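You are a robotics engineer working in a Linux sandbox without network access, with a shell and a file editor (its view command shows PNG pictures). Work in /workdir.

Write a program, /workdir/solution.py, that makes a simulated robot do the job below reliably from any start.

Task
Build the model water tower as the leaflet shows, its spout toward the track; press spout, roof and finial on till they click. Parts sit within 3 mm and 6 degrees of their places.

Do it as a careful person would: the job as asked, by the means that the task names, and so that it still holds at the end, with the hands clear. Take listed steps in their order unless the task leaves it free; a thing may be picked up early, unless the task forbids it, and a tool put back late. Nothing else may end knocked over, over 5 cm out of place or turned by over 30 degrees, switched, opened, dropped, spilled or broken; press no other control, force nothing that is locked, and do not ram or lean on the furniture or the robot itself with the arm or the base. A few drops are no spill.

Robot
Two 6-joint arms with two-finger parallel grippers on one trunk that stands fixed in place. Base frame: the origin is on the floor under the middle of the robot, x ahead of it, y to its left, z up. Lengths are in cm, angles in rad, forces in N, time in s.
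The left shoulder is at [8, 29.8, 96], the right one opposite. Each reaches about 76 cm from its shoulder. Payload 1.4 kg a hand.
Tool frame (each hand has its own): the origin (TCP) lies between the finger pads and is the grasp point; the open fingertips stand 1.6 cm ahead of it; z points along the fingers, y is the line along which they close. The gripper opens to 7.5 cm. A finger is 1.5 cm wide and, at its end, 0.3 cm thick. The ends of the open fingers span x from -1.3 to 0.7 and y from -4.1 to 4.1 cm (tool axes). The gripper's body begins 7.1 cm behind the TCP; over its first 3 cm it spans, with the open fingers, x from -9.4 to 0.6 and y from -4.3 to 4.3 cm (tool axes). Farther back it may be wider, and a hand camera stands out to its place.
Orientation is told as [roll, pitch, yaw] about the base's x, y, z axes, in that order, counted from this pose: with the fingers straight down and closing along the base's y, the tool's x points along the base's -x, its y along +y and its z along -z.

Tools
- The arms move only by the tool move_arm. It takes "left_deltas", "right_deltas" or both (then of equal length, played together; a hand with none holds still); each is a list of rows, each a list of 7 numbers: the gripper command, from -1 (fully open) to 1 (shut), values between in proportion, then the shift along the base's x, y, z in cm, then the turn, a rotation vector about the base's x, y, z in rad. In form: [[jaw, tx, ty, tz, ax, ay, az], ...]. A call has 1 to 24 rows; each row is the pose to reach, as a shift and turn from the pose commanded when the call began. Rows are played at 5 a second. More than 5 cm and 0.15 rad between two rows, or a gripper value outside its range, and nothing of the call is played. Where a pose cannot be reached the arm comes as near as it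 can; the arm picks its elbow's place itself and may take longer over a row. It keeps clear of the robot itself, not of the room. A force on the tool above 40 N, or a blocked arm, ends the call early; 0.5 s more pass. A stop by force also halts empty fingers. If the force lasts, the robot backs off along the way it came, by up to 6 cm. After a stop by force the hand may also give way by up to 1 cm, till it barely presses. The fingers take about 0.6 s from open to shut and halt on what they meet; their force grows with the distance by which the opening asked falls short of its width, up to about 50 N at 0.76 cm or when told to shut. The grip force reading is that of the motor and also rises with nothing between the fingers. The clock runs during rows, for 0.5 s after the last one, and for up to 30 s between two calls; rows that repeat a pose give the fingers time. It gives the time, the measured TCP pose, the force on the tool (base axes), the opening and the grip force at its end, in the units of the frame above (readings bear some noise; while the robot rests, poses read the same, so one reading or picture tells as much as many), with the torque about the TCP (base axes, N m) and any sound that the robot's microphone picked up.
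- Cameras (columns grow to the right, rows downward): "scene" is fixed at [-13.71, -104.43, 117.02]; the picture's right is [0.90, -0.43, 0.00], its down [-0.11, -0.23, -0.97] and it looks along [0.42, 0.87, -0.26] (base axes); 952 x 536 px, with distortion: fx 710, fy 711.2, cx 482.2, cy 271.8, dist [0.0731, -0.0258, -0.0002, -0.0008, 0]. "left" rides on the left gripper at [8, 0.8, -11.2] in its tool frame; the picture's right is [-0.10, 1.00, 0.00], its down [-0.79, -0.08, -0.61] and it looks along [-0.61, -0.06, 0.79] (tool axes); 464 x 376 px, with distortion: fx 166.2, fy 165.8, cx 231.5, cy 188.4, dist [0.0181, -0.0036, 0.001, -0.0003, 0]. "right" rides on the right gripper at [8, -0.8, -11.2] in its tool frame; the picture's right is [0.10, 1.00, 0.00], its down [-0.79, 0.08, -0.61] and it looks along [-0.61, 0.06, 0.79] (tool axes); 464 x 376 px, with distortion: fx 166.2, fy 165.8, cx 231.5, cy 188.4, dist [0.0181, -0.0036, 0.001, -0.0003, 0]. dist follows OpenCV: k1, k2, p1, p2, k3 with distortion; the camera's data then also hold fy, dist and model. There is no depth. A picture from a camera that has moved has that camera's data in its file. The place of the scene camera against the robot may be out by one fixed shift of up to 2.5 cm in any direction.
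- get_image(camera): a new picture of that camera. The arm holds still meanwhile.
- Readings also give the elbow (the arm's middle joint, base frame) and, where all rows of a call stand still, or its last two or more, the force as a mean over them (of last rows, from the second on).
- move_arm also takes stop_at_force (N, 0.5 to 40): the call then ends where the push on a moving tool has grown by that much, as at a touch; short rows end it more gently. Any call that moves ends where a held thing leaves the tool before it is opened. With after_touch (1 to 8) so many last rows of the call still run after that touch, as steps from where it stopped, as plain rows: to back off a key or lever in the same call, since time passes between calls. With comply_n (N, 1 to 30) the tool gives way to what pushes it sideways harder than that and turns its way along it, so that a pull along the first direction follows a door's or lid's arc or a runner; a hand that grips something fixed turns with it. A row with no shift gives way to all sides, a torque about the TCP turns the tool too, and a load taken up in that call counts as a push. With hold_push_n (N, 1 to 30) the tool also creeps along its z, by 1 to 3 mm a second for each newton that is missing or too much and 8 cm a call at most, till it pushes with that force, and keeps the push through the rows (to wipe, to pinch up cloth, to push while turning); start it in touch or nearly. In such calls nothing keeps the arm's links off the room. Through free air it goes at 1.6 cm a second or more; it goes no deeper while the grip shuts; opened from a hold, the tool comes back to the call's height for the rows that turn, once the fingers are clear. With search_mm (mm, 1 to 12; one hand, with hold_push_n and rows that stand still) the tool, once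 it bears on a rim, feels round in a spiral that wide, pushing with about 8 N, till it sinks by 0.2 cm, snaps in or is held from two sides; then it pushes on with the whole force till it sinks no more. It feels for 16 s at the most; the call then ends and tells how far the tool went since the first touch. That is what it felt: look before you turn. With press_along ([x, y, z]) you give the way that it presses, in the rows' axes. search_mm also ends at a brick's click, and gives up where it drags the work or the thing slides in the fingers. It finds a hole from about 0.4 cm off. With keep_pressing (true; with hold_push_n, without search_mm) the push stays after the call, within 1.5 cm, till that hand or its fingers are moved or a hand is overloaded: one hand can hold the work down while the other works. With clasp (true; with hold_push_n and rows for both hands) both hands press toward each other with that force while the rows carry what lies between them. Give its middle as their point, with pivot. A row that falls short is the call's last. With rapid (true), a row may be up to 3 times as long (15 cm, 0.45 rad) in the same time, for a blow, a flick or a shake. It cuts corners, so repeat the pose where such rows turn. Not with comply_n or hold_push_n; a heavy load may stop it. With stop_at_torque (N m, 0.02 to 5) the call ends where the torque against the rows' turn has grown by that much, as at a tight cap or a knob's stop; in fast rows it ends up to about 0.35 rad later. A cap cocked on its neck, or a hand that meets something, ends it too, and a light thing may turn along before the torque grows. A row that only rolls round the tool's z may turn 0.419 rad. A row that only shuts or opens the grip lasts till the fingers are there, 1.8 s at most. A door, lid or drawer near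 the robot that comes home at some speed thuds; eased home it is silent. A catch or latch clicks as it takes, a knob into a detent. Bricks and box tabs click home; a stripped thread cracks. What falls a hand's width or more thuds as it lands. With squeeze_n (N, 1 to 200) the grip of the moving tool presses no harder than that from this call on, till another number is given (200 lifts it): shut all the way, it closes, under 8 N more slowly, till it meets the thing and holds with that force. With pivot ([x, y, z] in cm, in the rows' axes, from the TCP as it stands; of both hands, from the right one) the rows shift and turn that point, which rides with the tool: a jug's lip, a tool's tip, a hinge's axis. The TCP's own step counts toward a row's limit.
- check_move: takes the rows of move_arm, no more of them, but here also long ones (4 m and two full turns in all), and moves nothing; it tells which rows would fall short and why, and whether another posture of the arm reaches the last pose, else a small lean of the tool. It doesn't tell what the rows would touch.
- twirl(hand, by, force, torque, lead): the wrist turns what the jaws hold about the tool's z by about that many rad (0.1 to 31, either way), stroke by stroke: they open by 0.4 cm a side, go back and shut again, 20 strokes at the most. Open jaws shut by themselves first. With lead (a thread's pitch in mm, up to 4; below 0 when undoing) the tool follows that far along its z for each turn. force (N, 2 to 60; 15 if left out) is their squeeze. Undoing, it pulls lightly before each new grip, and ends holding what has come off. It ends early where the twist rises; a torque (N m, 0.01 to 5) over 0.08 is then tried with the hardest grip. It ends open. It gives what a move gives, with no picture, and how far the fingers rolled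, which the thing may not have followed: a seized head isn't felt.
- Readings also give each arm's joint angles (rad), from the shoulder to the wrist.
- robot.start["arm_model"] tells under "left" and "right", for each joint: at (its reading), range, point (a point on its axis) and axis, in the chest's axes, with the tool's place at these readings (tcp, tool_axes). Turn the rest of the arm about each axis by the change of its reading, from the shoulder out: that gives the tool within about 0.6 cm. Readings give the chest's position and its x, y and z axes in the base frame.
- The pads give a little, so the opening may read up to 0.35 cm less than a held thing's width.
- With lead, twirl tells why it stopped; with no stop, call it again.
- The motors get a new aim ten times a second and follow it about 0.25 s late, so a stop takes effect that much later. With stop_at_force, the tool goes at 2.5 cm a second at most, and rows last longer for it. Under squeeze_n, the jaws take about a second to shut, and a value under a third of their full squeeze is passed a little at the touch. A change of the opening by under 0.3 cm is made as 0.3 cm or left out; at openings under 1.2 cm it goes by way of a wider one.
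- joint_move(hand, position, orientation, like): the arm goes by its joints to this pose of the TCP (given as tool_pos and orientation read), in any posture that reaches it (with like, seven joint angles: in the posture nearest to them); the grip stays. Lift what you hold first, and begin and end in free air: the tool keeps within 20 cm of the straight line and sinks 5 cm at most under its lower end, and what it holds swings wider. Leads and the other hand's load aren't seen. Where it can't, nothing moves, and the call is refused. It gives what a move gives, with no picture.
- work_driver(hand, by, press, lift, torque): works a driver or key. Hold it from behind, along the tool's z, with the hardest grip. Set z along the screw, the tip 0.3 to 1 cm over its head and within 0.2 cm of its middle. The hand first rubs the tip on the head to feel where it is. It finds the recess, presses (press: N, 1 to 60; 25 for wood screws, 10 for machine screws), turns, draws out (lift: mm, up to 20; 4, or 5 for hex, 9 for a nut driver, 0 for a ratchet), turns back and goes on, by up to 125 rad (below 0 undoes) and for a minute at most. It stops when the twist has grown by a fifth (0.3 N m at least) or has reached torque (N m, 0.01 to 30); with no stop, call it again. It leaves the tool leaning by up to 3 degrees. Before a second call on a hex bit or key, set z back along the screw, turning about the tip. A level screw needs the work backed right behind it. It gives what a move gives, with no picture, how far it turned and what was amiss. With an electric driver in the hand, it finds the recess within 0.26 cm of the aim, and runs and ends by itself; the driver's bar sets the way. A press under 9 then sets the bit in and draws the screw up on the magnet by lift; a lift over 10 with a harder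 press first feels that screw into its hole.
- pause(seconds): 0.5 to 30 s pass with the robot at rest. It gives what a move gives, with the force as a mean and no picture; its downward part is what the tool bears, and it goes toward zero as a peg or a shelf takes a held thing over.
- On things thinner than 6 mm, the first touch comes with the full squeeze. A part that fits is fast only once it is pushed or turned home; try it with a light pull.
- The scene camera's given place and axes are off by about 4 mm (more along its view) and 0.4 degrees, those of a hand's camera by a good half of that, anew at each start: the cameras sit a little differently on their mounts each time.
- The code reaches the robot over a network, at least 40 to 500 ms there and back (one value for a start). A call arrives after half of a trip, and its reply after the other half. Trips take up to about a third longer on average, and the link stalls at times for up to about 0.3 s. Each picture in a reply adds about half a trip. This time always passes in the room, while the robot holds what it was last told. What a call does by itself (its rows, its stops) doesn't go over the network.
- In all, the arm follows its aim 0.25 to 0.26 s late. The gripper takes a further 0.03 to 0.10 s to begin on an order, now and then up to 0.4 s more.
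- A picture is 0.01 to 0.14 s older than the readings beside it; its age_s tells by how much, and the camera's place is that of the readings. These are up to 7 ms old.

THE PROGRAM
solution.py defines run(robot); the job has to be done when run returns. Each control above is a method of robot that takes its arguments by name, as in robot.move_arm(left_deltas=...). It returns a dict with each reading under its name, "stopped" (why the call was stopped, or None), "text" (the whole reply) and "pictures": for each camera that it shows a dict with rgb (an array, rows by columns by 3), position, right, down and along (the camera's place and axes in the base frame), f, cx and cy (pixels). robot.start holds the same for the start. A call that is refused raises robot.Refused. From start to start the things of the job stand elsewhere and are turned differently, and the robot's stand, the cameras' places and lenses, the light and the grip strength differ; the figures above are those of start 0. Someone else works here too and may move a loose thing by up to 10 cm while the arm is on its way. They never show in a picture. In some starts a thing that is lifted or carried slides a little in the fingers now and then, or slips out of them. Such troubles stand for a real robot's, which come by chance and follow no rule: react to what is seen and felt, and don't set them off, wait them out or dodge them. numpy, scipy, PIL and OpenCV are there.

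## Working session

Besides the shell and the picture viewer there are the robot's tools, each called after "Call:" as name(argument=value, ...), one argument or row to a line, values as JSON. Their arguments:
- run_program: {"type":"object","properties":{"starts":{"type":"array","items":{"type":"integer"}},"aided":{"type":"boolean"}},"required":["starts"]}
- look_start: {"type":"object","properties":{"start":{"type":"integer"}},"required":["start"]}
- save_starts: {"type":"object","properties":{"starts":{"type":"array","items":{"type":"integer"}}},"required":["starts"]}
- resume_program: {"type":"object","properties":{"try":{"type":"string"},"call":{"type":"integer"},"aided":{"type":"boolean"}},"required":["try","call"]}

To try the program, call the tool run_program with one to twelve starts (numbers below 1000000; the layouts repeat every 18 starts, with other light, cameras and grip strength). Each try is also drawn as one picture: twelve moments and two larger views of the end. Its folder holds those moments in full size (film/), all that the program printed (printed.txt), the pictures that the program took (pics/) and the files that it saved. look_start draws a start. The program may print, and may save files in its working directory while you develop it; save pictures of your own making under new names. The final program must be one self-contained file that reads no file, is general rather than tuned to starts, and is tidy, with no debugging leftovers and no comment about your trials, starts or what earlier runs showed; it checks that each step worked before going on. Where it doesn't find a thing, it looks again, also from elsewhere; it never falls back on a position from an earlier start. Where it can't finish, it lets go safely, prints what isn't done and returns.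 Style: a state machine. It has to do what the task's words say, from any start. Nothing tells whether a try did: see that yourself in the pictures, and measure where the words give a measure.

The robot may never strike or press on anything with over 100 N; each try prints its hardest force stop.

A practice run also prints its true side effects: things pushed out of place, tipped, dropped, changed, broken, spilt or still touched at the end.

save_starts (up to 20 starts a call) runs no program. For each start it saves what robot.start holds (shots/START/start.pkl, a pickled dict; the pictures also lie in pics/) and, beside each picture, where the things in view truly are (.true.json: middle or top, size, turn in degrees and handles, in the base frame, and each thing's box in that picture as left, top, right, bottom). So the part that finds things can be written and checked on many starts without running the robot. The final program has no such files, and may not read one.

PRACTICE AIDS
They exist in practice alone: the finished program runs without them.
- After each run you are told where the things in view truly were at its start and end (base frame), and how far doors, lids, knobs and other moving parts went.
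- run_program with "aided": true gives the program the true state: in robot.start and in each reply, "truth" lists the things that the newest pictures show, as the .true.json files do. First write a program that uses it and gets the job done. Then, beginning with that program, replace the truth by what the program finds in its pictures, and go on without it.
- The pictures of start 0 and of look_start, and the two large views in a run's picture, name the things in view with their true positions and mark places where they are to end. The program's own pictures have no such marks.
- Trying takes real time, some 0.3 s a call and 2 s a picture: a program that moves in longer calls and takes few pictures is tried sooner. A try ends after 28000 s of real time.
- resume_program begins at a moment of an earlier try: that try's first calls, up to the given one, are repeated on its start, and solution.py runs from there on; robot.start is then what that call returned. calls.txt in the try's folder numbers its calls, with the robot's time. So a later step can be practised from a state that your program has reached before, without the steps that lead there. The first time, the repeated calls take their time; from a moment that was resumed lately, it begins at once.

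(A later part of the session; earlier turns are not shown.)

```bash
cd /workdir; cat src/c_view.py src/d_parts.py
```

```text
from b_shape import *
from scipy.spatial.distance import cdist

# ----------------------------------------------------------------------------
# Pictures, and the fit of a shape's edges to them
# ----------------------------------------------------------------------------
TABLE_Z = 72.0
TABLE_GREY = np.array([150.0, 150.0, 150.0])


def lookup(image, uv, how=cv2.INTER_LINEAR):
    flat = uv.reshape(-1, 2).astype(np.float32)
    grid = np.pad(flat, ((0, -len(flat) % 256 or 256), (0, 0))).reshape(-1, 256, 2)
    out = cv2.remap(image, grid, None, how, borderMode=cv2.BORDER_REPLICATE)
    return out.reshape((-1,) + image.shape[2:])[:len(flat)].reshape(uv.shape[:-1] + image.shape[2:])


class View:
    """One picture with its lens. T is the camera's pose; its axes are right, down and along."""

    def __init__(self, picture):
        self.rgb = np.asarray(picture["rgb"], np.float32)[..., :3]
        self.size = np.array(self.rgb.shape[1::-1])
        self.focal = np.array([picture["f"], picture.get("fy", picture["f"])], float)
        self.middle = np.array([picture["cx"], picture["cy"]], float) - 0.45
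        self.dist = np.array(picture.get("dist", np.zeros(5)), float)
        u, _, vt = np.linalg.svd(np.column_stack([picture[k] for k in ("right", "down", "along")]))
        self.T = pose(u @ vt, picture["position"])
        self.smooth = cv2.GaussianBlur(self.rgb, (0, 0), 0.5)
        self.du = cv2.Scharr(self.smooth, -1, 1, 0) / 32
        self.dv = cv2.Scharr(self.smooth, -1, 0, 1) / 32
        self.grain = max(0.35, 1.1 * float(np.median(np.abs(self.du.mean(2)))))

    def bend(self, xy):
        k1, k2, p1, p2, k3 = self.dist
        x, y = xy[..., 0], xy[..., 1]
        r2 = np.minimum(x * x + y * y, 5.0)
        k = 1 + r2 * (k1 + r2 * (k2 + r2 * k3))
        return np.stack([x * k + 2 * p1 * x * y + p2 * (r2 + 2 * x * x),
                         y * k + 2 * p2 * x * y + p1 * (r2 + 2 * y * y)], -1)

    def project(self, points):
        c = (points - self.T[:3, 3]) @ self.T[:3, :3]
        depth = np.maximum(c[..., 2:], 0.05)
        return self.bend(np.clip(c[..., :2] / depth, -9, 9)) * self.focal + self.middle

    def rays(self, uv):
        goal = (np.asarray(uv, float) - self.middle) / self.focal
        xy = goal.copy()
        for _ in range(4):
            xy += goal - self.bend(xy)
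        return unit(np.concatenate([xy, np.ones(xy.shape[:-1] + (1,))], -1)) @ self.T[:3, :3].T

    def on_level(self, uv, z):
        rays = self.rays(uv)
        return self.T[:3, 3] + rays * ((z - self.T[2, 3]) / np.minimum(rays[..., 2:], -1e-3))

    def inside(self, uv, border=3):
        return ((uv > border) & (uv < self.size - 1 - border)).all(-1)

    def pixel_rates(self, points, normals):
        """How many pixels each point's picture moves along its 2-D normal for a shift of 1 cm."""
        uv = self.project(points)
        return np.stack([((self.project(points + 0.01 * a) - uv) * normals).sum(-1) for a in (X, Y, Z)], -1) / 0.01


def cast_scene(scene, eye, rays):
    """The first hit of each ray among (shape, pose) pairs, the table or the walls."""
    down = rays[:, 2] < -0.25
    depth = np.where(down, (TABLE_Z - 0.6 - eye[2]) / np.minimum(rays[:, 2], -0.25), 500.0)
    colour = np.where(down[:, None], TABLE_GREY, np.nan)
    normal = np.tile(Z, (len(rays), 1))
    for shape, T in scene:
        d, c, n = shape.cast(T, eye, rays)
        first = d < depth
        depth[first], colour[first], normal[first] = d[first], c[first], n[first]
    return depth, colour, normal


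def shaded(colour, normal):
    return colour * (0.5 + 0.5 * np.maximum(normal[:, 2:], -0.3))


class Edges:
    """The edges of a shape that a view should show, with the step in colour expected across each.
    Their weights are low for creases that hardly show, and are shared among edges that crowd in the picture."""

    def __init__(self, view, shape, T, scene=(), blockers=()):
        eye = view.T[:3, 3]
        local, tangents, weights = shape.outline(apply(inv(T), eye))
        points = apply(T, local)
        uv = view.project(points)
        along = (view.project(points + 0.02 * tangents @ T[:3, :3].T) - uv) / 0.02
        reach = np.linalg.norm(points - eye, axis=1)
        keep = view.inside(uv) & (np.linalg.norm(along, axis=1) > 0.2 * view.focal[0] / reach)
        keep &= (reach > 2.5) & (weights > 0)
        rays, slack = unit(points - eye), 0.06 + 0.004 * reach
        keep[keep] = shape.cast(T, eye, rays[keep])[0] > (reach - slack)[keep]
        for other, place in scene:
            keep[keep] = other.cast(place, eye, rays[keep])[0] > (reach - slack - 0.1)[keep]
        for other, place, grow in blockers:
            keep[keep] = other.cast(place, eye, rays[keep], grow)[0] > (reach - slack - 1.6 * grow)[keep]
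        normals = unit(along[keep] @ [[0, 1], [-1, 0]])
        everything = [(shape, T)] + list(scene) + [b[:2] for b in blockers]
        sides = np.vstack([uv[keep] + 0.7 * normals, uv[keep] - 0.7 * normals])
        depth, colour, facing = cast_scene(everything, eye, view.rays(sides))
        n = len(normals)
        lit = shaded(colour, facing)
        step, level = lit[:n] - lit[n:], (lit[:n] + lit[n:]).mean(1) / 2
        same = (colour[:n] == colour[n:]).all(1)
        crease = (facing[:n] * facing[n:]).sum(1) < 0.8
        real = ~same | crease | (np.abs(depth[:n] - depth[n:]) > 1.0)
        strength = np.nan_to_num(np.linalg.norm(step, axis=1) / (1.73 * level), nan=0.2)
        self.sure = (np.clip((strength - 0.2) / 0.25, 0, 1) * np.where(same, 0.8, 1.0))[real]
        self.bold = np.minimum(0.2 + 2 * strength, 1)[real]
        self.step = unit(np.nan_to_num(step))[real]
        hue = np.nan_to_num(unit(colour[:n]) - unit(colour[n:]))[real]
        self.hue = unit(hue) * np.clip(np.linalg.norm(hue, axis=1, keepdims=True) / 0.12 - 0.3, 0, 1)
        self.view, self.local, self.uv, self.normals = view, local[keep][real], uv[keep][real], normals[real]
        faint = np.clip((level / 120) ** 2, 0.15, 1) * (0.15 + 1.2 * np.minimum(strength, 0.3))
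        weights = (weights[keep] * np.where(same, faint, 1.0))[real]
        self.weights = weights ** 2 / (np.exp(-0.5 * cdist(self.uv, self.uv, "sqeuclidean")) @ weights)

    def rates(self, T, about):
        """How many pixels each edge moves along its normal for a nudge of the pose T about a point."""
        points = apply(T, self.local)
        rates = self.view.pixel_rates(points, self.normals)
        return np.hstack([rates, np.cross(points - about, rates)])

    def bias(self, T, about, warp=0.0):
        """The covariance of such a nudge that remains however many edges are found: they are found with a bias,
        which tells most in depth. warp is an angle by which the view as a whole may be off."""
        points = apply(T, self.local)
        middle, size = points.mean(0), 2 * math.sqrt(self.uv.var(0).sum()) + 0.1
        ray = middle - self.view.T[:3, 3]
        cov = spread(0.09 * norm(ray) / self.view.focal[0], 0.25 / size) + spread(warp * norm(ray), warp)
        cov[:3, :3] += np.outer(ray, ray) * (0.3 / size) ** 2
        return carry(about - middle) @ cov @ carry(about - middle).T

    def promise(self, T, about):
        """The information on such a nudge that the edges are likely to give."""
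        if len(self.uv) < 8:
            return np.zeros((6, 6))
        rates = self.rates(T, about)
        info = (rates.T * self.weights * self.bold) @ rates * 3
        return np.linalg.solve(np.eye(6) + info @ self.bias(T, about), info)

    def response(self, uv):
        """How much the picture looks like each edge at the pixels uv (edge by candidate by 2), in grey levels."""
        view, n = self.view, self.normals[:, None]
        du, dv = lookup(view.du, uv, cv2.INTER_CUBIC), lookup(view.dv, uv, cv2.INTER_CUBIC)
        across = du * n[..., :1] + dv * n[..., 1:]
        askew = np.linalg.norm(dv * n[..., :1] - du * n[..., 1:], axis=-1)
        size = np.linalg.norm(across, axis=-1)
        signed = (across * self.step[:, None]).sum(-1)
        tone = unit(lookup(view.smooth, uv))
        tint = ((across - tone * (across * tone).sum(-1, keepdims=True)) * self.hue[:, None]).sum(-1)
        sure = self.sure[:, None]
        value = sure * np.maximum(signed, 0.15 * size) + (1 - sure) * size + 1.5 * tint
        return np.maximum(value, 0) * size ** 2 / (size ** 2 + 2 * askew ** 2 + 1e-6) / 1.73

    def peaks(self, T, span):
        """The response's summits along each edge's normal, at half pixels within the span:
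        their offsets (to a fraction of a pixel) and how clear each is (0 to 1)."""
        offsets = np.arange(-span - 0.5, span + 0.6, 0.5)
        where = self.view.project(apply(T, self.local))[:, None] + offsets[:, None] * self.normals[:, None]
        response = self.response(where) * self.view.inside(where, 1)
        left, mid, right = response[:, :-2], response[:, 1:-1], response[:, 2:]
        top = (mid >= left) & (mid > right)
        fine = offsets[1:-1] + 0.25 * (left - right) / np.minimum(left + right - 2 * mid, -1e-6) * top
        clear = mid ** 2 / (mid ** 2 + (3.0 * self.view.grain + 1.0) ** 2)
        return fine, top * clear * (mid / (response.max(1, keepdims=True) + 1e-6)) ** 0.25


def search_pose(outlines, T, cov, rng, tries=1500):
    """The pose within the spread cov at which the edges of these views agree best with their pictures,
    found by sampling and narrowing."""
    root = np.linalg.cholesky(cov + 1e-12 * np.eye(6))
    rates = np.vstack([edges.rates(T, T[:3, 3]) for edges in outlines]) @ root
    blur = float(np.percentile(np.linalg.norm(rates, axis=1), 80)) if len(rates) > 7 else 0
    if blur < 0.7:
        return T
    span = min(30, math.ceil(3 * blur + 2))
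    clear = np.vstack([edges.peaks(T, span)[1] for edges in outlines]).astype(np.float32)
    weights = np.concatenate([edges.weights for edges in outlines])
    pick = np.argsort(-weights * rng.uniform(0.3, 1, len(weights)))[:250]
    clear, rates, weights = clear[pick], rates[pick], weights[pick] / weights[pick].sum()
    rows, best = np.arange(len(pick))[:, None], rng.normal(size=(tries, 6)) * 1.2
    best[0] = 0
    width = max(0.7, blur / 4)
    while True:
        reach = int(4 * width) + 1
        kernel = np.exp(-0.5 * (np.arange(-reach, reach + 1) / (2 * width)) ** 2)
        padded = np.pad(clear, ((0, 0), (reach, reach)))
        table = np.max([k * padded[:, i:i + clear.shape[1]] for i, k in enumerate(kernel)], axis=0)
        table = np.pad(table - table.mean(1, keepdims=True), ((0, 0), (1, 1)))
        step = np.linalg.cholesky(np.linalg.inv(np.eye(6) * 2 + (rates.T * weights) @ rates * 3 / width ** 2))
        for _ in range(3):
            index = np.clip(np.rint((rates @ best.T + span) * 2).astype(int) + 1, 0, table.shape[1] - 1)
            score = weights @ table[rows, index] - 0.004 * (best ** 2).sum(1)
            elite = best[np.argsort(-score)[:tries // 12]]
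            best = np.vstack([elite] + [elite + rng.normal(size=elite.shape) @ step.T for _ in range(7)])
        if width <= 0.7:
            return nudged(T, root @ best[0])
        width = max(0.7, width / 1.8)


class Fit:
    """A shape's pose fitted to one view, given the pose prior with the spread cov.
    A hint is a pose and a spread about it, to which the search is confined.

    info and pull give the picture's own evidence about a nudge d of T: 0.5 d' info d - pull' d is its cost.
    count is the weight of the edges in sight, match the share of it that was found,
    surprise the squared distance of T from the prior in standard deviations.
    """

    def __init__(self, view, shape, prior, cov, scene, blockers, rng, hint=None):
        self.T, self.match, self.count, self.surprise = hint[0] if hint else prior, 0.0, 0.0, 0.0
        edges = Edges(view, shape, self.T, scene, blockers)
        hold = np.linalg.inv(cov + 1e-12 * np.eye(6))
        self.T = search_pose([edges], self.T, np.linalg.inv(hold + np.linalg.inv(hint[1])) if hint else cov, rng)
        for widths in ((1.5, 1.0), (0.8, 0.6, 0.5, 0.5)):
            if len(edges.uv) and np.abs(view.project(apply(self.T, edges.local)) - edges.uv).max() > 0.7:
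                edges = Edges(view, shape, self.T, scene, blockers)
            if len(edges.uv) < 8:
                return
            (fine, clear), rates = edges.peaks(self.T, 3.5), edges.rates(self.T, self.T[:3, 3])
            rows, d, away = np.arange(len(fine)), np.zeros(6), gap(prior, self.T)
            for width in np.repeat(widths, 2):
                trust = clear / (1 + ((fine - (rates @ d)[:, None]) / width) ** 2 / 2) ** 2
                chosen = trust.argmax(1)
                found, w = fine[rows, chosen], trust[rows, chosen] * edges.weights / 0.4 ** 2
                self.info = (rates.T * w) @ rates
                d = np.linalg.solve(self.info + hold, rates.T @ (w * found) - hold @ away)
            self.T, self.pull = nudged(self.T, d), rates.T @ (w * (found - rates @ d))
        self.edges, self.trust = edges, trust[rows, chosen]
        self.count = float(edges.weights.sum())
        self.match = float(edges.weights @ self.trust) / self.count
        self.surprise = float(gap(prior, self.T) @ hold @ gap(prior, self.T))

    @property
    def good(self):
        return self.count > 6 and self.match > 0.4 and self.surprise < 40

    @property
    def worth(self):
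        """How much the picture speaks for the fit, beyond what edges are met by chance."""
        return self.count * (self.match - 0.3) - 0.25 * self.surprise


def overall(fits):
    """The share of the edges in sight that all these fits found."""
    return sum(fit.count * fit.match for fit in fits) / (sum(fit.count for fit in fits) + 1e-6)
from c_view import *
from functools import lru_cache, partial

# ----------------------------------------------------------------------------
# The kit. A part's frame has its origin under its middle and z up as it is built in;
# the footing's lies on its top under the tower, with the track toward -y.
# ----------------------------------------------------------------------------
CONCRETE, SHADOW, BALLAST = (207, 196, 178), (70, 65, 57), (125, 114, 100)
BOARD, PINE, BROWN = (170, 134, 96), (222, 188, 139), (116, 90, 73)
CREAM, DECK, RED, DARK_RED = (250, 236, 195), (164, 141, 114), (178, 84, 68), (51, 21, 17)
SLATE, WHITE, BLACK, STEEL = (119, 119, 122), (250, 243, 228), (80, 76, 74), (195, 188, 178)
BENT_HEIGHT = 6.93


def at(x=0.0, y=0.0, z=0.0, yaw=0.0):
    return pose(rot(Z * yaw), [x, y, z])


def footing_shape():
    s = Shape(0.3).box(15.0, (-9.8, 6.2), (-1.97, 0), CONCRETE)
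    s.pocket(0, -7.62, 0, 14.9, 4.24, BALLAST, 0).line(np.array([-7.4, -5.5, 0]), np.array([7.4, -5.5, 0]))
    for y, wide, long in ((-2.1, 5.26, 0.86), (2.1, 5.26, 0.86), (0, 2.06, 2.06), (3.7, 2.06, 0.86)):
        s.pocket(0, y, 0, wide, long, SHADOW)
    return s.done()


def trestle_rack_shape():
    s = Shape(0.6).box(19.0, 22.0, (0, 0.6), BOARD)
    return s.box((-8.5, -0.5), 18.0, (0.6, 1.6), PINE).box((3, 8), (3, 7), (0.6, 1.6), PINE).done()


RACK_SLOTS = [at(-4.5, 5, 0.8), at(-4.5, -5, 0.8), at(5.5, 5, 0.8)]  # for the two bents and the ladder


def tank_rack_shape():
    s = Shape(0.6).box(19.0, 22.0, (0, 0.6), BOARD)
    for y in (-8.5, -3.0):
        s.box((-7.8, -3.2), (y - 0.3, y + 0.3), (0.6, 1.6), PINE)
    return s.lathe([(0.25, 0.6), (0.25, 1.5)], STEEL, at(1.9, -3.9), 0).done()


def leaflet_shape():
    sheet = [[x, y, z] for x in (-21, 21) for y, z in ((0, 0.15), (0.25, 0), (17.0, 26.5), (17.25, 26.35))]
    return Shape(1.0).solid(np.array(sheet), WHITE).done()


def casing_shape():
    return Shape(0.25).box(2.0, 2.0, (0, 6.9), CREAM).done()


def bent_shape():
    s = Shape(0.25).box(5.2, 0.8, (0, 1.25), BROWN).box(5.2, 0.8, (6.33, 6.93), BROWN)
    s.box(0.54, 0.8, (1.25, 6.33), BROWN)
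    for side in (-1, 1):
        s.box((2.1 * side - 0.27, 2.1 * side + 0.27), 0.8, (1.25, 6.33), BROWN)
        s.lathe([(0.19, 6.93), (0.19, 7.55)], BROWN, at(2.0 * side))
        s.rod([2.1 * side, 0, 1.25], [-2.1 * side, 0, 6.4], 0.1, BROWN, 0)
    return s.done()


def platform_shape():
    s = Shape(0.25).box(5.8, (-4.6, 3.1), (0, 0.78), DECK).lathe([(0.5, 0.78), (0.5, 1.5)], DECK)
    s.box(0.44, (-4.12, -3.68), (0.78, 1.65), BLACK)
    for x, y in ((-2, -2.1), (-2, 2.1), (2, -2.1), (2, 2.1)):
        s.bore(x, y, 0.78, 0.25, SHADOW)
    return s.done()


def spout_shape():
    s = Shape(0.2).box(1.15, 1.15, (0, 3.0), BLACK)
    s.rod([0, -0.5, 1.31], [0, -3.09, 2.95], 0.21, STEEL)
    return s.rod([0, -3.09, 2.95], [0, -3.5, 2.5], 0.21, STEEL).done()


def tank_shape():
    return Shape(0.25).lathe([(2.8, 0), (2.8, 4.96)], RED).bore(0, 0, 4.96, 2.49, DARK_RED).done()


def roof_shape():
    s = Shape(0.25).lathe([(2.4, 0), (2.4, 0.7)], SLATE).lathe([(2.95, 0.7), (2.95, 1.48), (0.35, 3.04)], SLATE)
    return s.lathe([(0.3, 3.04), (0.3, 3.5)], SLATE).done()


def finial_shape():
    s = Shape(0.15).lathe([(0.65, 0), (0.65, 1.22)], WHITE)
    return s.lathe([(0.23, 1.22), (0.44, 1.8), (0.05, 2.36)], WHITE, rims=False).done()


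def ladder_shape():
    s = Shape(0.3).box(2.0, 0.8, (0, 1.0), WHITE)
    for side in (-1, 1):
        s.box((0.72 * side - 0.125, 0.72 * side + 0.125), 0.3, (1.0, 12.8), WHITE)
    return s.done()


def resting_poses(shape, twins):
    """The poses in which a shape can lie on level ground with its middle over the origin,
    each with the tilt that it takes to tip it over; the steadiest first."""
    hull, middle = ConvexHull(shape.vertices), shape.skin(shape.radius / 10).mean(0)
    found = []
    for plane in hull.equations:
        down = plane[:3]
        if all(max(twin[:3, :3] @ down @ -T[2, :3] for twin in twins) < 0.985 for T, _ in found):
            R = turn_onto(down, -Z)
            points = (shape.vertices - middle) @ R.T
            height = -points[:, 2].min()
            foot = ConvexHull(points[points[:, 2] < 0.02 - height, :2])
            margin = math.atan2(-foot.equations[:, 2].max(), height)
            if margin > 0.04:
                found.append((pose(R, height * Z - R @ middle), margin))
    return sorted(found, key=lambda rest: -rest[1])


class Part:
    """A kind of thing: its shape, the turns about z that leave it the same, and where it can be pinched.

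    A pinch is a point, the axis along which the fingers close, the width there and a cost.
    """

    def __init__(self, name, shape, folds=1, pinches=(), faces_robot=False):
        self.name, self.shape, self.pinches, self.faces_robot = name, shape, pinches, faces_robot
        self.round = folds > 4
        self.twins = [at(yaw=2 * np.pi * i / folds) for i in range(folds)]
        self.skin = shape.skin(min(0.6, shape.radius / 4) if pinches else 5)
        self.rests = resting_poses(shape, self.twins) if pinches else [(at(z=-shape.low[2]), 1.0)]
        self.speckles = shape.speckle(120 if pinches else 500)

    def alike(self, A, B):
        """Whether it lies about the same way at both poses."""
        turn = min(norm(gap(A, B @ twin)[3:]) for twin in self.twins)
        return turn < 0.3 and norm(apply(A - B, self.shape.centre)) < 0.2 * self.shape.radius + 0.2


ROUND = 24
FOOTING = Part("footing", footing_shape())
TRESTLE_RACK = Part("trestle rack", trestle_rack_shape(), faces_robot=True)
TANK_RACK = Part("tank rack", tank_rack_shape(), faces_robot=True)
LEAFLET = Part("leaflet", leaflet_shape(), faces_robot=True)
CASING = Part("frost casing", casing_shape(), 4,
              [((0, 0, z), axis, 2.0, cost) for z, cost in ((5.7, 0), (3.9, 0.5)) for axis in (X, Y)])
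BENT = Part("bent", bent_shape(), 2, [((0, 0, 6.6), X, 5.2, 0), ((0, 0, 6.45), Y, 0.8, 0.3), ((0, 0, 4.0), X, 4.74, 0.6)])
PLATFORM = Part("platform", platform_shape(), 1,
                [((0, y, 0.5), X, 5.8, cost) for y, cost in ((-0.6, 0), (0.9, 0.3), (-2.0, 0.3))]
                + [((0, 0, 1.25), rot(Z * turn) @ X, 1.0, 1.0) for turn in np.arange(6) * np.pi / 6])
SPOUT = Part("spout", spout_shape(), 1, [((0, 0, 2.3), X, 1.15, 0), ((0, 0, 2.55), Y, 1.15, 0.3), ((0, 0, 1.5), Z, 3.0, 0.5)])
TANK = Part("tank", tank_shape(), ROUND, [((0, 0, 3.8), X, 5.6, 0), ((0, 0, 2.48), Z, 4.96, 2.0)])
ROOF = Part("roof", roof_shape(), ROUND, [((0, 0, 1.15), X, 5.9, 0)])
FINIAL = Part("finial", finial_shape(), ROUND,
              [((0, 0, 0.8), X, 1.3, 0), ((0, 0, 1.8), X, 0.88, 2.5), ((0, 0, 1.18), Z, 2.36, 2.5)])
LADDER = Part("ladder", ladder_shape(), 2, [((0, 0, z), X, 1.7, cost) for z, cost in ((12.2, 0), (9.0, 0.1), (5.0, 0.3))]
              + [((0.6, 0, z), Y, 0.3, 1.0) for z in (12.2, 9.5, 5.0)])

# ----------------------------------------------------------------------------
# The gripper, in the tool's frame
# ----------------------------------------------------------------------------
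OPEN = 7.5
GRIPPER_GREY = (64, 64, 66)
FINGER_SECTIONS = [(1.51, -0.56, 0.0, 0.26), (-1.14, -2.78, 0.04, 0.735), (-2.85, -4.65, 0.15, 1.45),
                   (-4.6, -9.3, 0.3, 3.2), (-6.0, -9.3, 0.3, 3.2)]  # z, back x, inner y, outer y


def add_finger(shape, side, width):
    cuts = [np.array([[x, side * (width / 2 + y), z] for y in (inner, outer) for x in (0.62, back)])
            for z, back, inner, outer in FINGER_SECTIONS]
    for a, b in zip(cuts, cuts[1:]):
        shape.solid(np.vstack([a, b]), GRIPPER_GREY, 0)
    for a, b in zip(cuts[:2], cuts[1:3]):
        shape.line(a[1], b[1])
        shape.line(a[2], b[2])
    shape.line(cuts[0][0], cuts[0][1])
    shape.line(cuts[0][0], cuts[0][2])
    return shape


def add_palm(shape):
    shape.box((-9.4, 0.7), 8.8, (-8.2, -4.7), GRIPPER_GREY, 0)
    return shape.lathe([(2.8, -20), (2.8, -8.2)], GRIPPER_GREY, at(-4.4), 0)


def add_camera(shape):
    return shape.box((-2, 8), 1.6, (-12.2, -11.2), GRIPPER_GREY, 0).box((7.6, 9.9), 3.2, (-12.9, -10.6), GRIPPER_GREY, 0)


@lru_cache(maxsize=200)
def hand_shape(width, camera=False):
    shape = add_palm(add_finger(add_finger(Shape(0.25), 1, width), -1, width))
    return (add_camera(shape) if camera else shape).done()


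def hand_skin():
    """Points on the shut gripper, the side (-1, 0, 1) that each moves to as it opens, and a radius for each."""
    finger = add_finger(Shape(1), 1, 0).done()
    fine, coarse = finger.skin(0.45), finger.skin(1.5)
    one = np.vstack([fine[fine[:, 2] > -1.5], coarse[coarse[:, 2] <= -1.5]])
    palm = add_camera(add_palm(Shape(1))).done().skin(2.2)
    points = np.vstack([one, one * [1, -1, 1], palm])
    sides = np.repeat([1, -1, 0], [len(one), len(one), len(palm)])
    return points, sides, np.interp(-points[:, 2], [-1.5, 1.5, 5, 10], [0.05, 0.1, 0.4, 0.6])


HAND_POINTS, HAND_SIDES, HAND_RADII = hand_skin()
```

```bash
cd /workdir; cat src/e_world.py
```

```text
from d_parts import *
from contextlib import contextmanager


class Trouble(Exception):
    """A step did not go as planned; the state machine decides what comes next."""


class Outdated(Trouble):
    """Things lie a little otherwise than the plan assumed."""


class Missing(Trouble):
    """A body is not where it was."""

    def __init__(self, body):
        super().__init__("the %s is not where it was" % body.name)
        self.body = body


# ----------------------------------------------------------------------------
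# An arm: its readings, its commands, and where it truly is
# ----------------------------------------------------------------------------
OFFSETS, BASE, PLAY, MOUNT = (slice(i, i + 6) for i in range(0, 24, 6))
JOINT_PLAY = np.array([0.0022, 0.0015, 0.0015, 0.002, 0.003, 0.003])


class Arm:
    """The readings come from the motors. error holds the estimate of what lies between them and the truth:
    joint offsets, a nudge of the arm's foot, the joints' play since the last move, and a nudge of the camera."""

    def __init__(self, robot, name, first):
        start = robot.start
        self.robot, self.name, self.slot = robot, name, np.arange(first, first + 24)
        self.side = 1 if name == "left" else -1
        chest = pose(np.array(start["chest axes"]).T, start["chest position"])
        self.kin = Kinematics(start["arm_model"][name], chest)
        self.foot = pose(None, self.kin.points[0])
        self.error = np.zeros(24)
        self.load, self.load_width, self.opening = None, 0.0, OPEN
        self.sent = pose(from_rpy(start[name + "_orientation"]), start[name + "_tool_pos"])
        self.lens = View(start["pictures"][name])
        self.mount = inv(self.sent) @ self.lens.T
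        self.take(start)
        self.rested = self.q

    def take(self, reply):
        reading = {key[len(self.name) + 1:]: value for key, value in reply.items() if key.startswith(self.name)}
        self.width, self.force = reading["grip_width"], np.array(reading["force"])
        self.q = np.array(reading["joint angles"])[REAL_JOINTS]
        self.reads(pose(from_rpy(reading["orientation"]), reading["tool_pos"]))

    def reads(self, T):
        q = self.kin.inverse(T)
        self.read, self.q = T, self.q if np.isnan(q).any() else q
        self.refresh()

    def refresh(self):
        self.base = nudged(self.foot, self.error[BASE]) @ inv(self.foot)
        self.tool = self.chain(self.q + self.error[PLAY])[2]
        self.camera = self.tool @ nudged(self.mount, self.error[MOUNT])

    def chain(self, q):
        """The true places of the joints' points and axes and of the tool when the joints read q."""
        points, axes, T = self.kin.chain(q + self.error[OFFSETS])
        return apply(self.base, points), axes @ self.base[:3, :3].T, self.base @ T

    def joints(self, T, slack=0.0):
        """What the joints must read for the tool to be truly at T; None where that leaves less slack."""
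        q = self.kin.inverse(inv(self.base) @ T) - self.error[OFFSETS]
        return q if self.kin.slack(q) >= slack else None

    def slack(self, T):
        return self.kin.slack(self.kin.inverse(inv(self.base) @ T) - self.error[OFFSETS])

    def rates(self, point):
        """How the errors nudge a frame at point that rides on the tool."""
        points, axes, _ = self.chain(self.q)
        joints = np.vstack([np.cross(axes, point - points).T, axes.T])
        return np.hstack([joints, carry(point - self.foot[:3, 3]), joints, np.zeros((6, 6))])

    def play(self, poses, **options):
        """Sends poses (as the motors should read them) as rows; gives the last reply."""
        jaw = float(np.clip(1 - 2 * self.opening / OPEN, -1, 1))
        for i in range(0, len(poses), 24):
            rows = [[jaw] + gap(self.sent, T).tolist() for T in poses[i:i + 24]]
            reply = self.robot.move_arm(**{self.name + "_deltas": rows}, **options)
            self.take(reply)
            self.sent = poses[i:i + 24][-1]
            if reply["stopped"] or "hold_push_n" in options:
                self.sent = self.read
                break
        return reply

    def photograph(self):
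        picture = self.robot.get_image(camera=self.name)["pictures"][self.name]
        view = View(picture)
        self.reads(view.T @ inv(self.mount))
        view.arm, view.T = self, self.camera
        return view


# ----------------------------------------------------------------------------
# The world: one Kalman filter over both arms' errors and all bodies' poses
# ----------------------------------------------------------------------------
SLID = spread([0.3, 0.3, 0.01], [0.001, 0.001, 0.04])
BUMPED = spread([0.5, 0.5, 0.2], [0.08, 0.08, 0.12])
SLIPPED = spread([0.25, 0.03, 0.25], [0.012, 0.08, 0.012])
ROCKED = spread([0.2, 0.2, 0.12], 0.04)


class Body:
    """One thing. T is its pose in the room, or in the tool's frame while an arm holds it; None until it is found.
    base is the body that it is plugged into, and with which it moves; decoys are places where it was sought in vain."""

    def __init__(self, part, first):
        self.part, self.shape, self.name = part, part.shape, part.name
        self.slot = np.arange(first, first + 6)
        self.T, self.holder, self.base, self.decoys = None, None, None, []

    @property
    def pose(self):
        return self.holder.tool @ self.T if self.holder else self.T

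    @property
    def centre(self):
        return apply(self.pose, self.shape.centre)

    @property
    def leeway(self):
        """How it may have moved, if it is not seen where it was."""
        return SLIPPED if self.holder else ROCKED if self.base else BUMPED if self.part.pinches else SLID


class World:
    gains = []  #DBG
    def __init__(self, robot):
        self.rng = np.random.default_rng(0)
        self.arms = [Arm(robot, "left", 0), Arm(robot, "right", 24)]
        kit = [FOOTING, TRESTLE_RACK, TANK_RACK, LEAFLET, CASING, BENT, BENT, PLATFORM, SPOUT, TANK, ROOF, FINIAL,
               LADDER]
        self.bodies = [Body(part, 48 + 6 * i) for i, part in enumerate(kit)]
        self.footing, self.trestle_rack, self.tank_rack, self.leaflet = self.bodies[:4]
        self.landmarks, self.parts = self.bodies[:3], self.bodies[4:]
        self.bents, self.platform = self.bodies[5:7], self.bodies[7]
        self.cov = np.zeros((48 + 6 * len(kit),) * 2)
        for arm in self.arms:
            sigma = np.r_[0.015, 0.015, 0.02, 0.05, 0.04, 0.04, [1.2] * 3, [0.003] * 3, JOINT_PLAY,
                          [0.22] * 3, [0.003] * 3]
            self.cov[arm.slot, arm.slot] = sigma ** 2
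            self.correct(self.tool_rates(arm, arm.tool[:3, 3]), np.diag([2.5] * 3 + [0] * 3), np.zeros(6))

    def other(self, arm):
        return self.arms[arm is self.arms[0]]

    def known(self, but=()):
        return [body for body in self.bodies if body.T is not None and body not in but]

    # -- the filter
    def tool_rates(self, arm, point):
        H = np.zeros((6, len(self.cov)))
        H[:, arm.slot] = arm.rates(point)
        return H

    def camera_rates(self, arm, point):
        H = self.tool_rates(arm, point)
        H[:, arm.slot[MOUNT]] = carry(point - arm.camera[:3, 3]) @ turned(arm.tool[:3, :3])
        return H

    def body_rates(self, body, point):
        H = self.tool_rates(body.holder, point) if body.holder else np.zeros((6, len(self.cov)))
        H[:, body.slot] = carry(point - body.pose[:3, 3]) @ turned(body.holder.tool[:3, :3] if body.holder else np.eye(3))
        return H

    def correct(self, H, info, pull):
        """Takes in evidence whose cost is 0.5 z' info z - pull' z, where z is H times the state's correction."""
        PH = self.cov @ H.T
        gain = PH @ np.linalg.inv(np.eye(6) + info @ H @ PH)
        change = gain @ pull
        self.cov -= gain @ info @ PH.T
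        self.cov = (self.cov + self.cov.T) / 2
        for arm in self.arms:
            arm.error += change[arm.slot]
            arm.refresh()
        for body in self.known():
            body.T = nudged(body.T, change[body.slot])

    def snapshot(self):
        return self.cov.copy(), [arm.error.copy() for arm in self.arms], [(body.T, body.base) for body in self.bodies]

    def restore(self, snapshot):
        self.cov = snapshot[0].copy()
        for arm, error in zip(self.arms, snapshot[1]):
            arm.error = error.copy()
            arm.refresh()
        for body, state in zip(self.bodies, snapshot[2]):
            body.T, body.base = state

    def rewrite(self, slot, H, noise):
        """The errors in slot become H times the state, plus noise."""
        rows = H @ self.cov
        corner = rows @ H.T + noise
        self.cov[slot, :], self.cov[:, slot] = rows, rows.T
        self.cov[np.ix_(slot, slot)] = corner

    def reseat(self, arm):
        """The joints sit anew in their play."""
        arm.error[PLAY] = 0
        arm.refresh()
        self.rewrite(arm.slot[PLAY], np.zeros((6, len(self.cov))), np.diag(JOINT_PLAY) ** 2)

    def moved(self, arm):
        """With a move the joints' offsets drift, the more the farther it goes, and what is held may creep."""
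        self.reseat(arm)
        self.cov[arm.slot[OFFSETS], arm.slot[OFFSETS]] += 0.0003 ** 2 + JOINT_PLAY ** 2 * norm(arm.q - arm.rested)
        arm.rested = arm.q
        if arm.load:
            self.loosen(arm.load, SLIPPED / 200)

    def stack(self, body):
        """The body with all that is plugged into it."""
        return [body] + [rider for other in self.known() if other.base is body and not other.holder
                         for rider in self.stack(other)]

    def loosen(self, body, cov):
        """The body's stack may have moved by a nudge with this spread (about its middle, in its parent's axes)."""
        about = apply(body.T, body.shape.centre)
        G = np.zeros((len(self.cov), 6))
        for rider in self.stack(body):
            G[rider.slot] = carry(rider.T[:3, 3] - about)
            if rider.part.round:
                G[rider.slot[3:]] -= np.outer(rider.T[:3, 2], rider.T[:3, 2]) @ G[rider.slot[3:]]
        self.cov += G @ cov @ G.T

    def sway(self, by):
        """The bents may have rocked in their slots, which shifts the platform with all on it by so much."""
        across, along = self.footing.T[:3, :2].T
        G = np.zeros(len(self.cov))
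        for bent in self.bents if self.platform.base and not self.platform.holder else []:
            G[bent.slot[3:]] = -across / BENT_HEIGHT
            for rider in self.stack(self.platform):
                G[rider.slot[:3]] = along
        self.cov += by ** 2 * np.outer(G, G)

    @property
    def lean(self):
        """How far the platform has been shifted that way."""
        return apply(inv(self.footing.T), self.platform.pose[:3, 3])[1] if self.platform.base else 0.0

    def put(self, body, T, cov, holder=None):
        """Starts the body's estimate afresh."""
        if body.holder:
            body.holder.load = None
        body.T, body.holder, body.base = T, holder, None
        if holder:
            holder.load, holder.load_width = body, holder.width
        self.rewrite(body.slot, np.zeros((6, len(self.cov))), 0)
        self.loosen(body, cov)

    def let_go(self, body):
        self.rewrite(body.slot, self.body_rates(body, body.pose[:3, 3]), 0)
        body.T, body.holder.load, body.holder = body.pose, None, None

    def tie(self, body, base, T, cov):
        """Takes in that the body lies at the pose T within the spread cov, as seen from base (None: the room)."""
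        point = body.pose[:3, 3]
        H = self.body_rates(body, point) - (self.body_rates(base, point) if base else 0)
        info = np.linalg.inv(cov)
        self.correct(H, info, info @ gap(body.pose, T))

    def reframe(self, body, change):
        """Moves the body's frame by a change that leaves its shape where it is."""
        H = np.zeros((6, len(self.cov)))
        H[:, body.slot] = carry((body.T @ change - body.T)[:3, 3])
        self.rewrite(body.slot, H, 0)
        body.T = body.T @ change

    # -- pictures
    def hands(self, viewer):
        """The grippers as things that hide others: shape, pose, and how much to allow around them."""
        return [(hand_shape(round(arm.width, 1), arm is not viewer), arm.tool, 0.12 if arm is viewer else 0.3)
                for arm in self.arms]

    def postures(self):
        return {arm: (arm.q, arm.width) for arm in self.arms}

    def photograph(self, arm):
        view = arm.photograph()
        view.postures, view.fits = self.postures(), {}
        return view

    @contextmanager
    def supposing(self, postures):
        """For a while, reckons with the arms at these joint readings and openings."""
        def assume(wanted):
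            for arm, (q, width) in wanted.items():
                if norm(q - arm.q) > 0.002:
                    arm.q, arm.width = q, width
                    self.reseat(arm)

        present = self.postures()
        assume(postures)
        yield
        assume(present)

    @contextmanager
    def recalling(self, view):
        """For a while, reckons with the arms as they stood when the view was taken."""
        with self.supposing(view.postures):
            view.T = view.arm.camera
            yield

    def scene(self, but=()):
        return [(body.shape, body.pose) for body in self.known(but)]

    def outline(self, view, body):
        return Edges(view, body.shape, body.pose, self.scene([body]), self.hands(view.arm))

    def absorb(self, view, H, fit, prior):
        """Takes in a fit, less sharp than it claims: beside the edges' bias,
        the filter is only nearly linear while the joints' offsets are still in doubt."""
        doubt = self.cov.diagonal()[view.arm.slot[OFFSETS]].sum()
        soften = np.linalg.inv(np.eye(6) + fit.info @ fit.edges.bias(fit.T, fit.T[:3, 3], 2 * doubt))
        self.correct(H, soften @ fit.info, soften @ (fit.pull + fit.info @ gap(prior, fit.T)))

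    def measure_fingers(self, view):
        arm = view.arm
        H = self.tool_rates(arm, arm.tool[:3, 3]) - self.camera_rates(arm, arm.tool[:3, 3])
        view.T = arm.camera
        fit = Fit(view, hand_shape(arm.width), arm.tool, H @ self.cov @ H.T, [], [], self.rng)
        if fit.match > 0.7:
            self.absorb(view, H, fit, arm.tool)

    def sighting(self, view, body, point):
        """How the errors nudge the body about point as the view's camera sees it, and that nudge's covariance."""
        H = self.body_rates(body, point) - self.camera_rates(view.arm, point)
        pixel = norm(body.centre - view.T[:3, 3]) / view.focal[0]
        return H, H @ self.cov @ H.T + spread(0.25 * pixel, 0.25 * pixel / body.shape.radius)

    def measure(self, view, body, hint=None):
        """Fits the body to the view, and takes the fit in if it is good."""
        with self.recalling(view):
            T = body.pose
            H, cov = self.sighting(view, body, T[:3, 3])
            fit = Fit(view, body.shape, T, cov, self.scene([body]), self.hands(view.arm), self.rng, hint)
            if fit.good:
                self.absorb(view, H, fit, T)
        return fit

    def follow(self, views, body):
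        """Measures the body in the views. Where they agree poorly with it, searches all of them at once
        for a better pose within its leeway, and then farther out."""
        before = self.snapshot()
        fits = [self.measure(view, body) for view in views]
        for farther, content in ((1, 0.7), (3, 0.45)):
            count = sum(fit.count for fit in fits)
            if count < 8 or all(fit.count < 8 or (fit.match > content and fit.surprise < 8 * farther) for fit in fits):
                break
            kept, outlines = self.snapshot(), []
            self.restore(before)
            self.loosen(body, body.leeway * farther ** 2)
            for view in views:
                with self.recalling(view):
                    outlines.append(self.outline(view, body))
                    cov = self.sighting(view, body, body.pose[:3, 3])[1]
            hint = search_pose(outlines, body.pose, cov, self.rng), spread(0.04, 0.04 / body.shape.radius)
            moved = [self.measure(view, body, hint) for view in views]
            gain = sum(fit.worth for fit in moved) - sum(fit.worth for fit in fits)
            self.gains.append((body.name, farther, round(gain, 1), round(count), round(overall(fits), 2), round(overall(moved), 2), round(norm(hint[0][:3, 3] - before[2][self.bodies.index(body)][0][:3, 3]), 2) if not body.holder else 0))  #DBG
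            if overall(moved) > 0.5 and gain > (1.5 + 0.04 * count) * farther:
                fits = moved
                self.gains[-1] += ("TAKEN",)  #DBG
            else:
                self.restore(kept)
        for view, fit in zip(views, fits):
            view.fits[body] = fit

    def look(self, arms, focus=()):
        """Views by these arms' cameras, in which the nearest landmarks and the bodies in focus are followed."""
        views = [self.photograph(arm) for arm in arms]
        landmarks = sorted(self.landmarks, key=lambda body: norm(body.centre - arms[-1].tool[:3, 3]))
        self.gains = []  #DBG
        for body in dict.fromkeys(landmarks[:2] + list(focus)):
            self.follow(views, body)
        return views


def seen(views, body):
    return any(view.fits[body].good for view in views)


def absent(views, body):
    """Whether the body should be in plain sight in the views, and is not there."""
    fits = [view.fits[body] for view in views]
    return sum(fit.count for fit in fits) > 10 and not seen(views, body) and overall(fits) < 0.32
```

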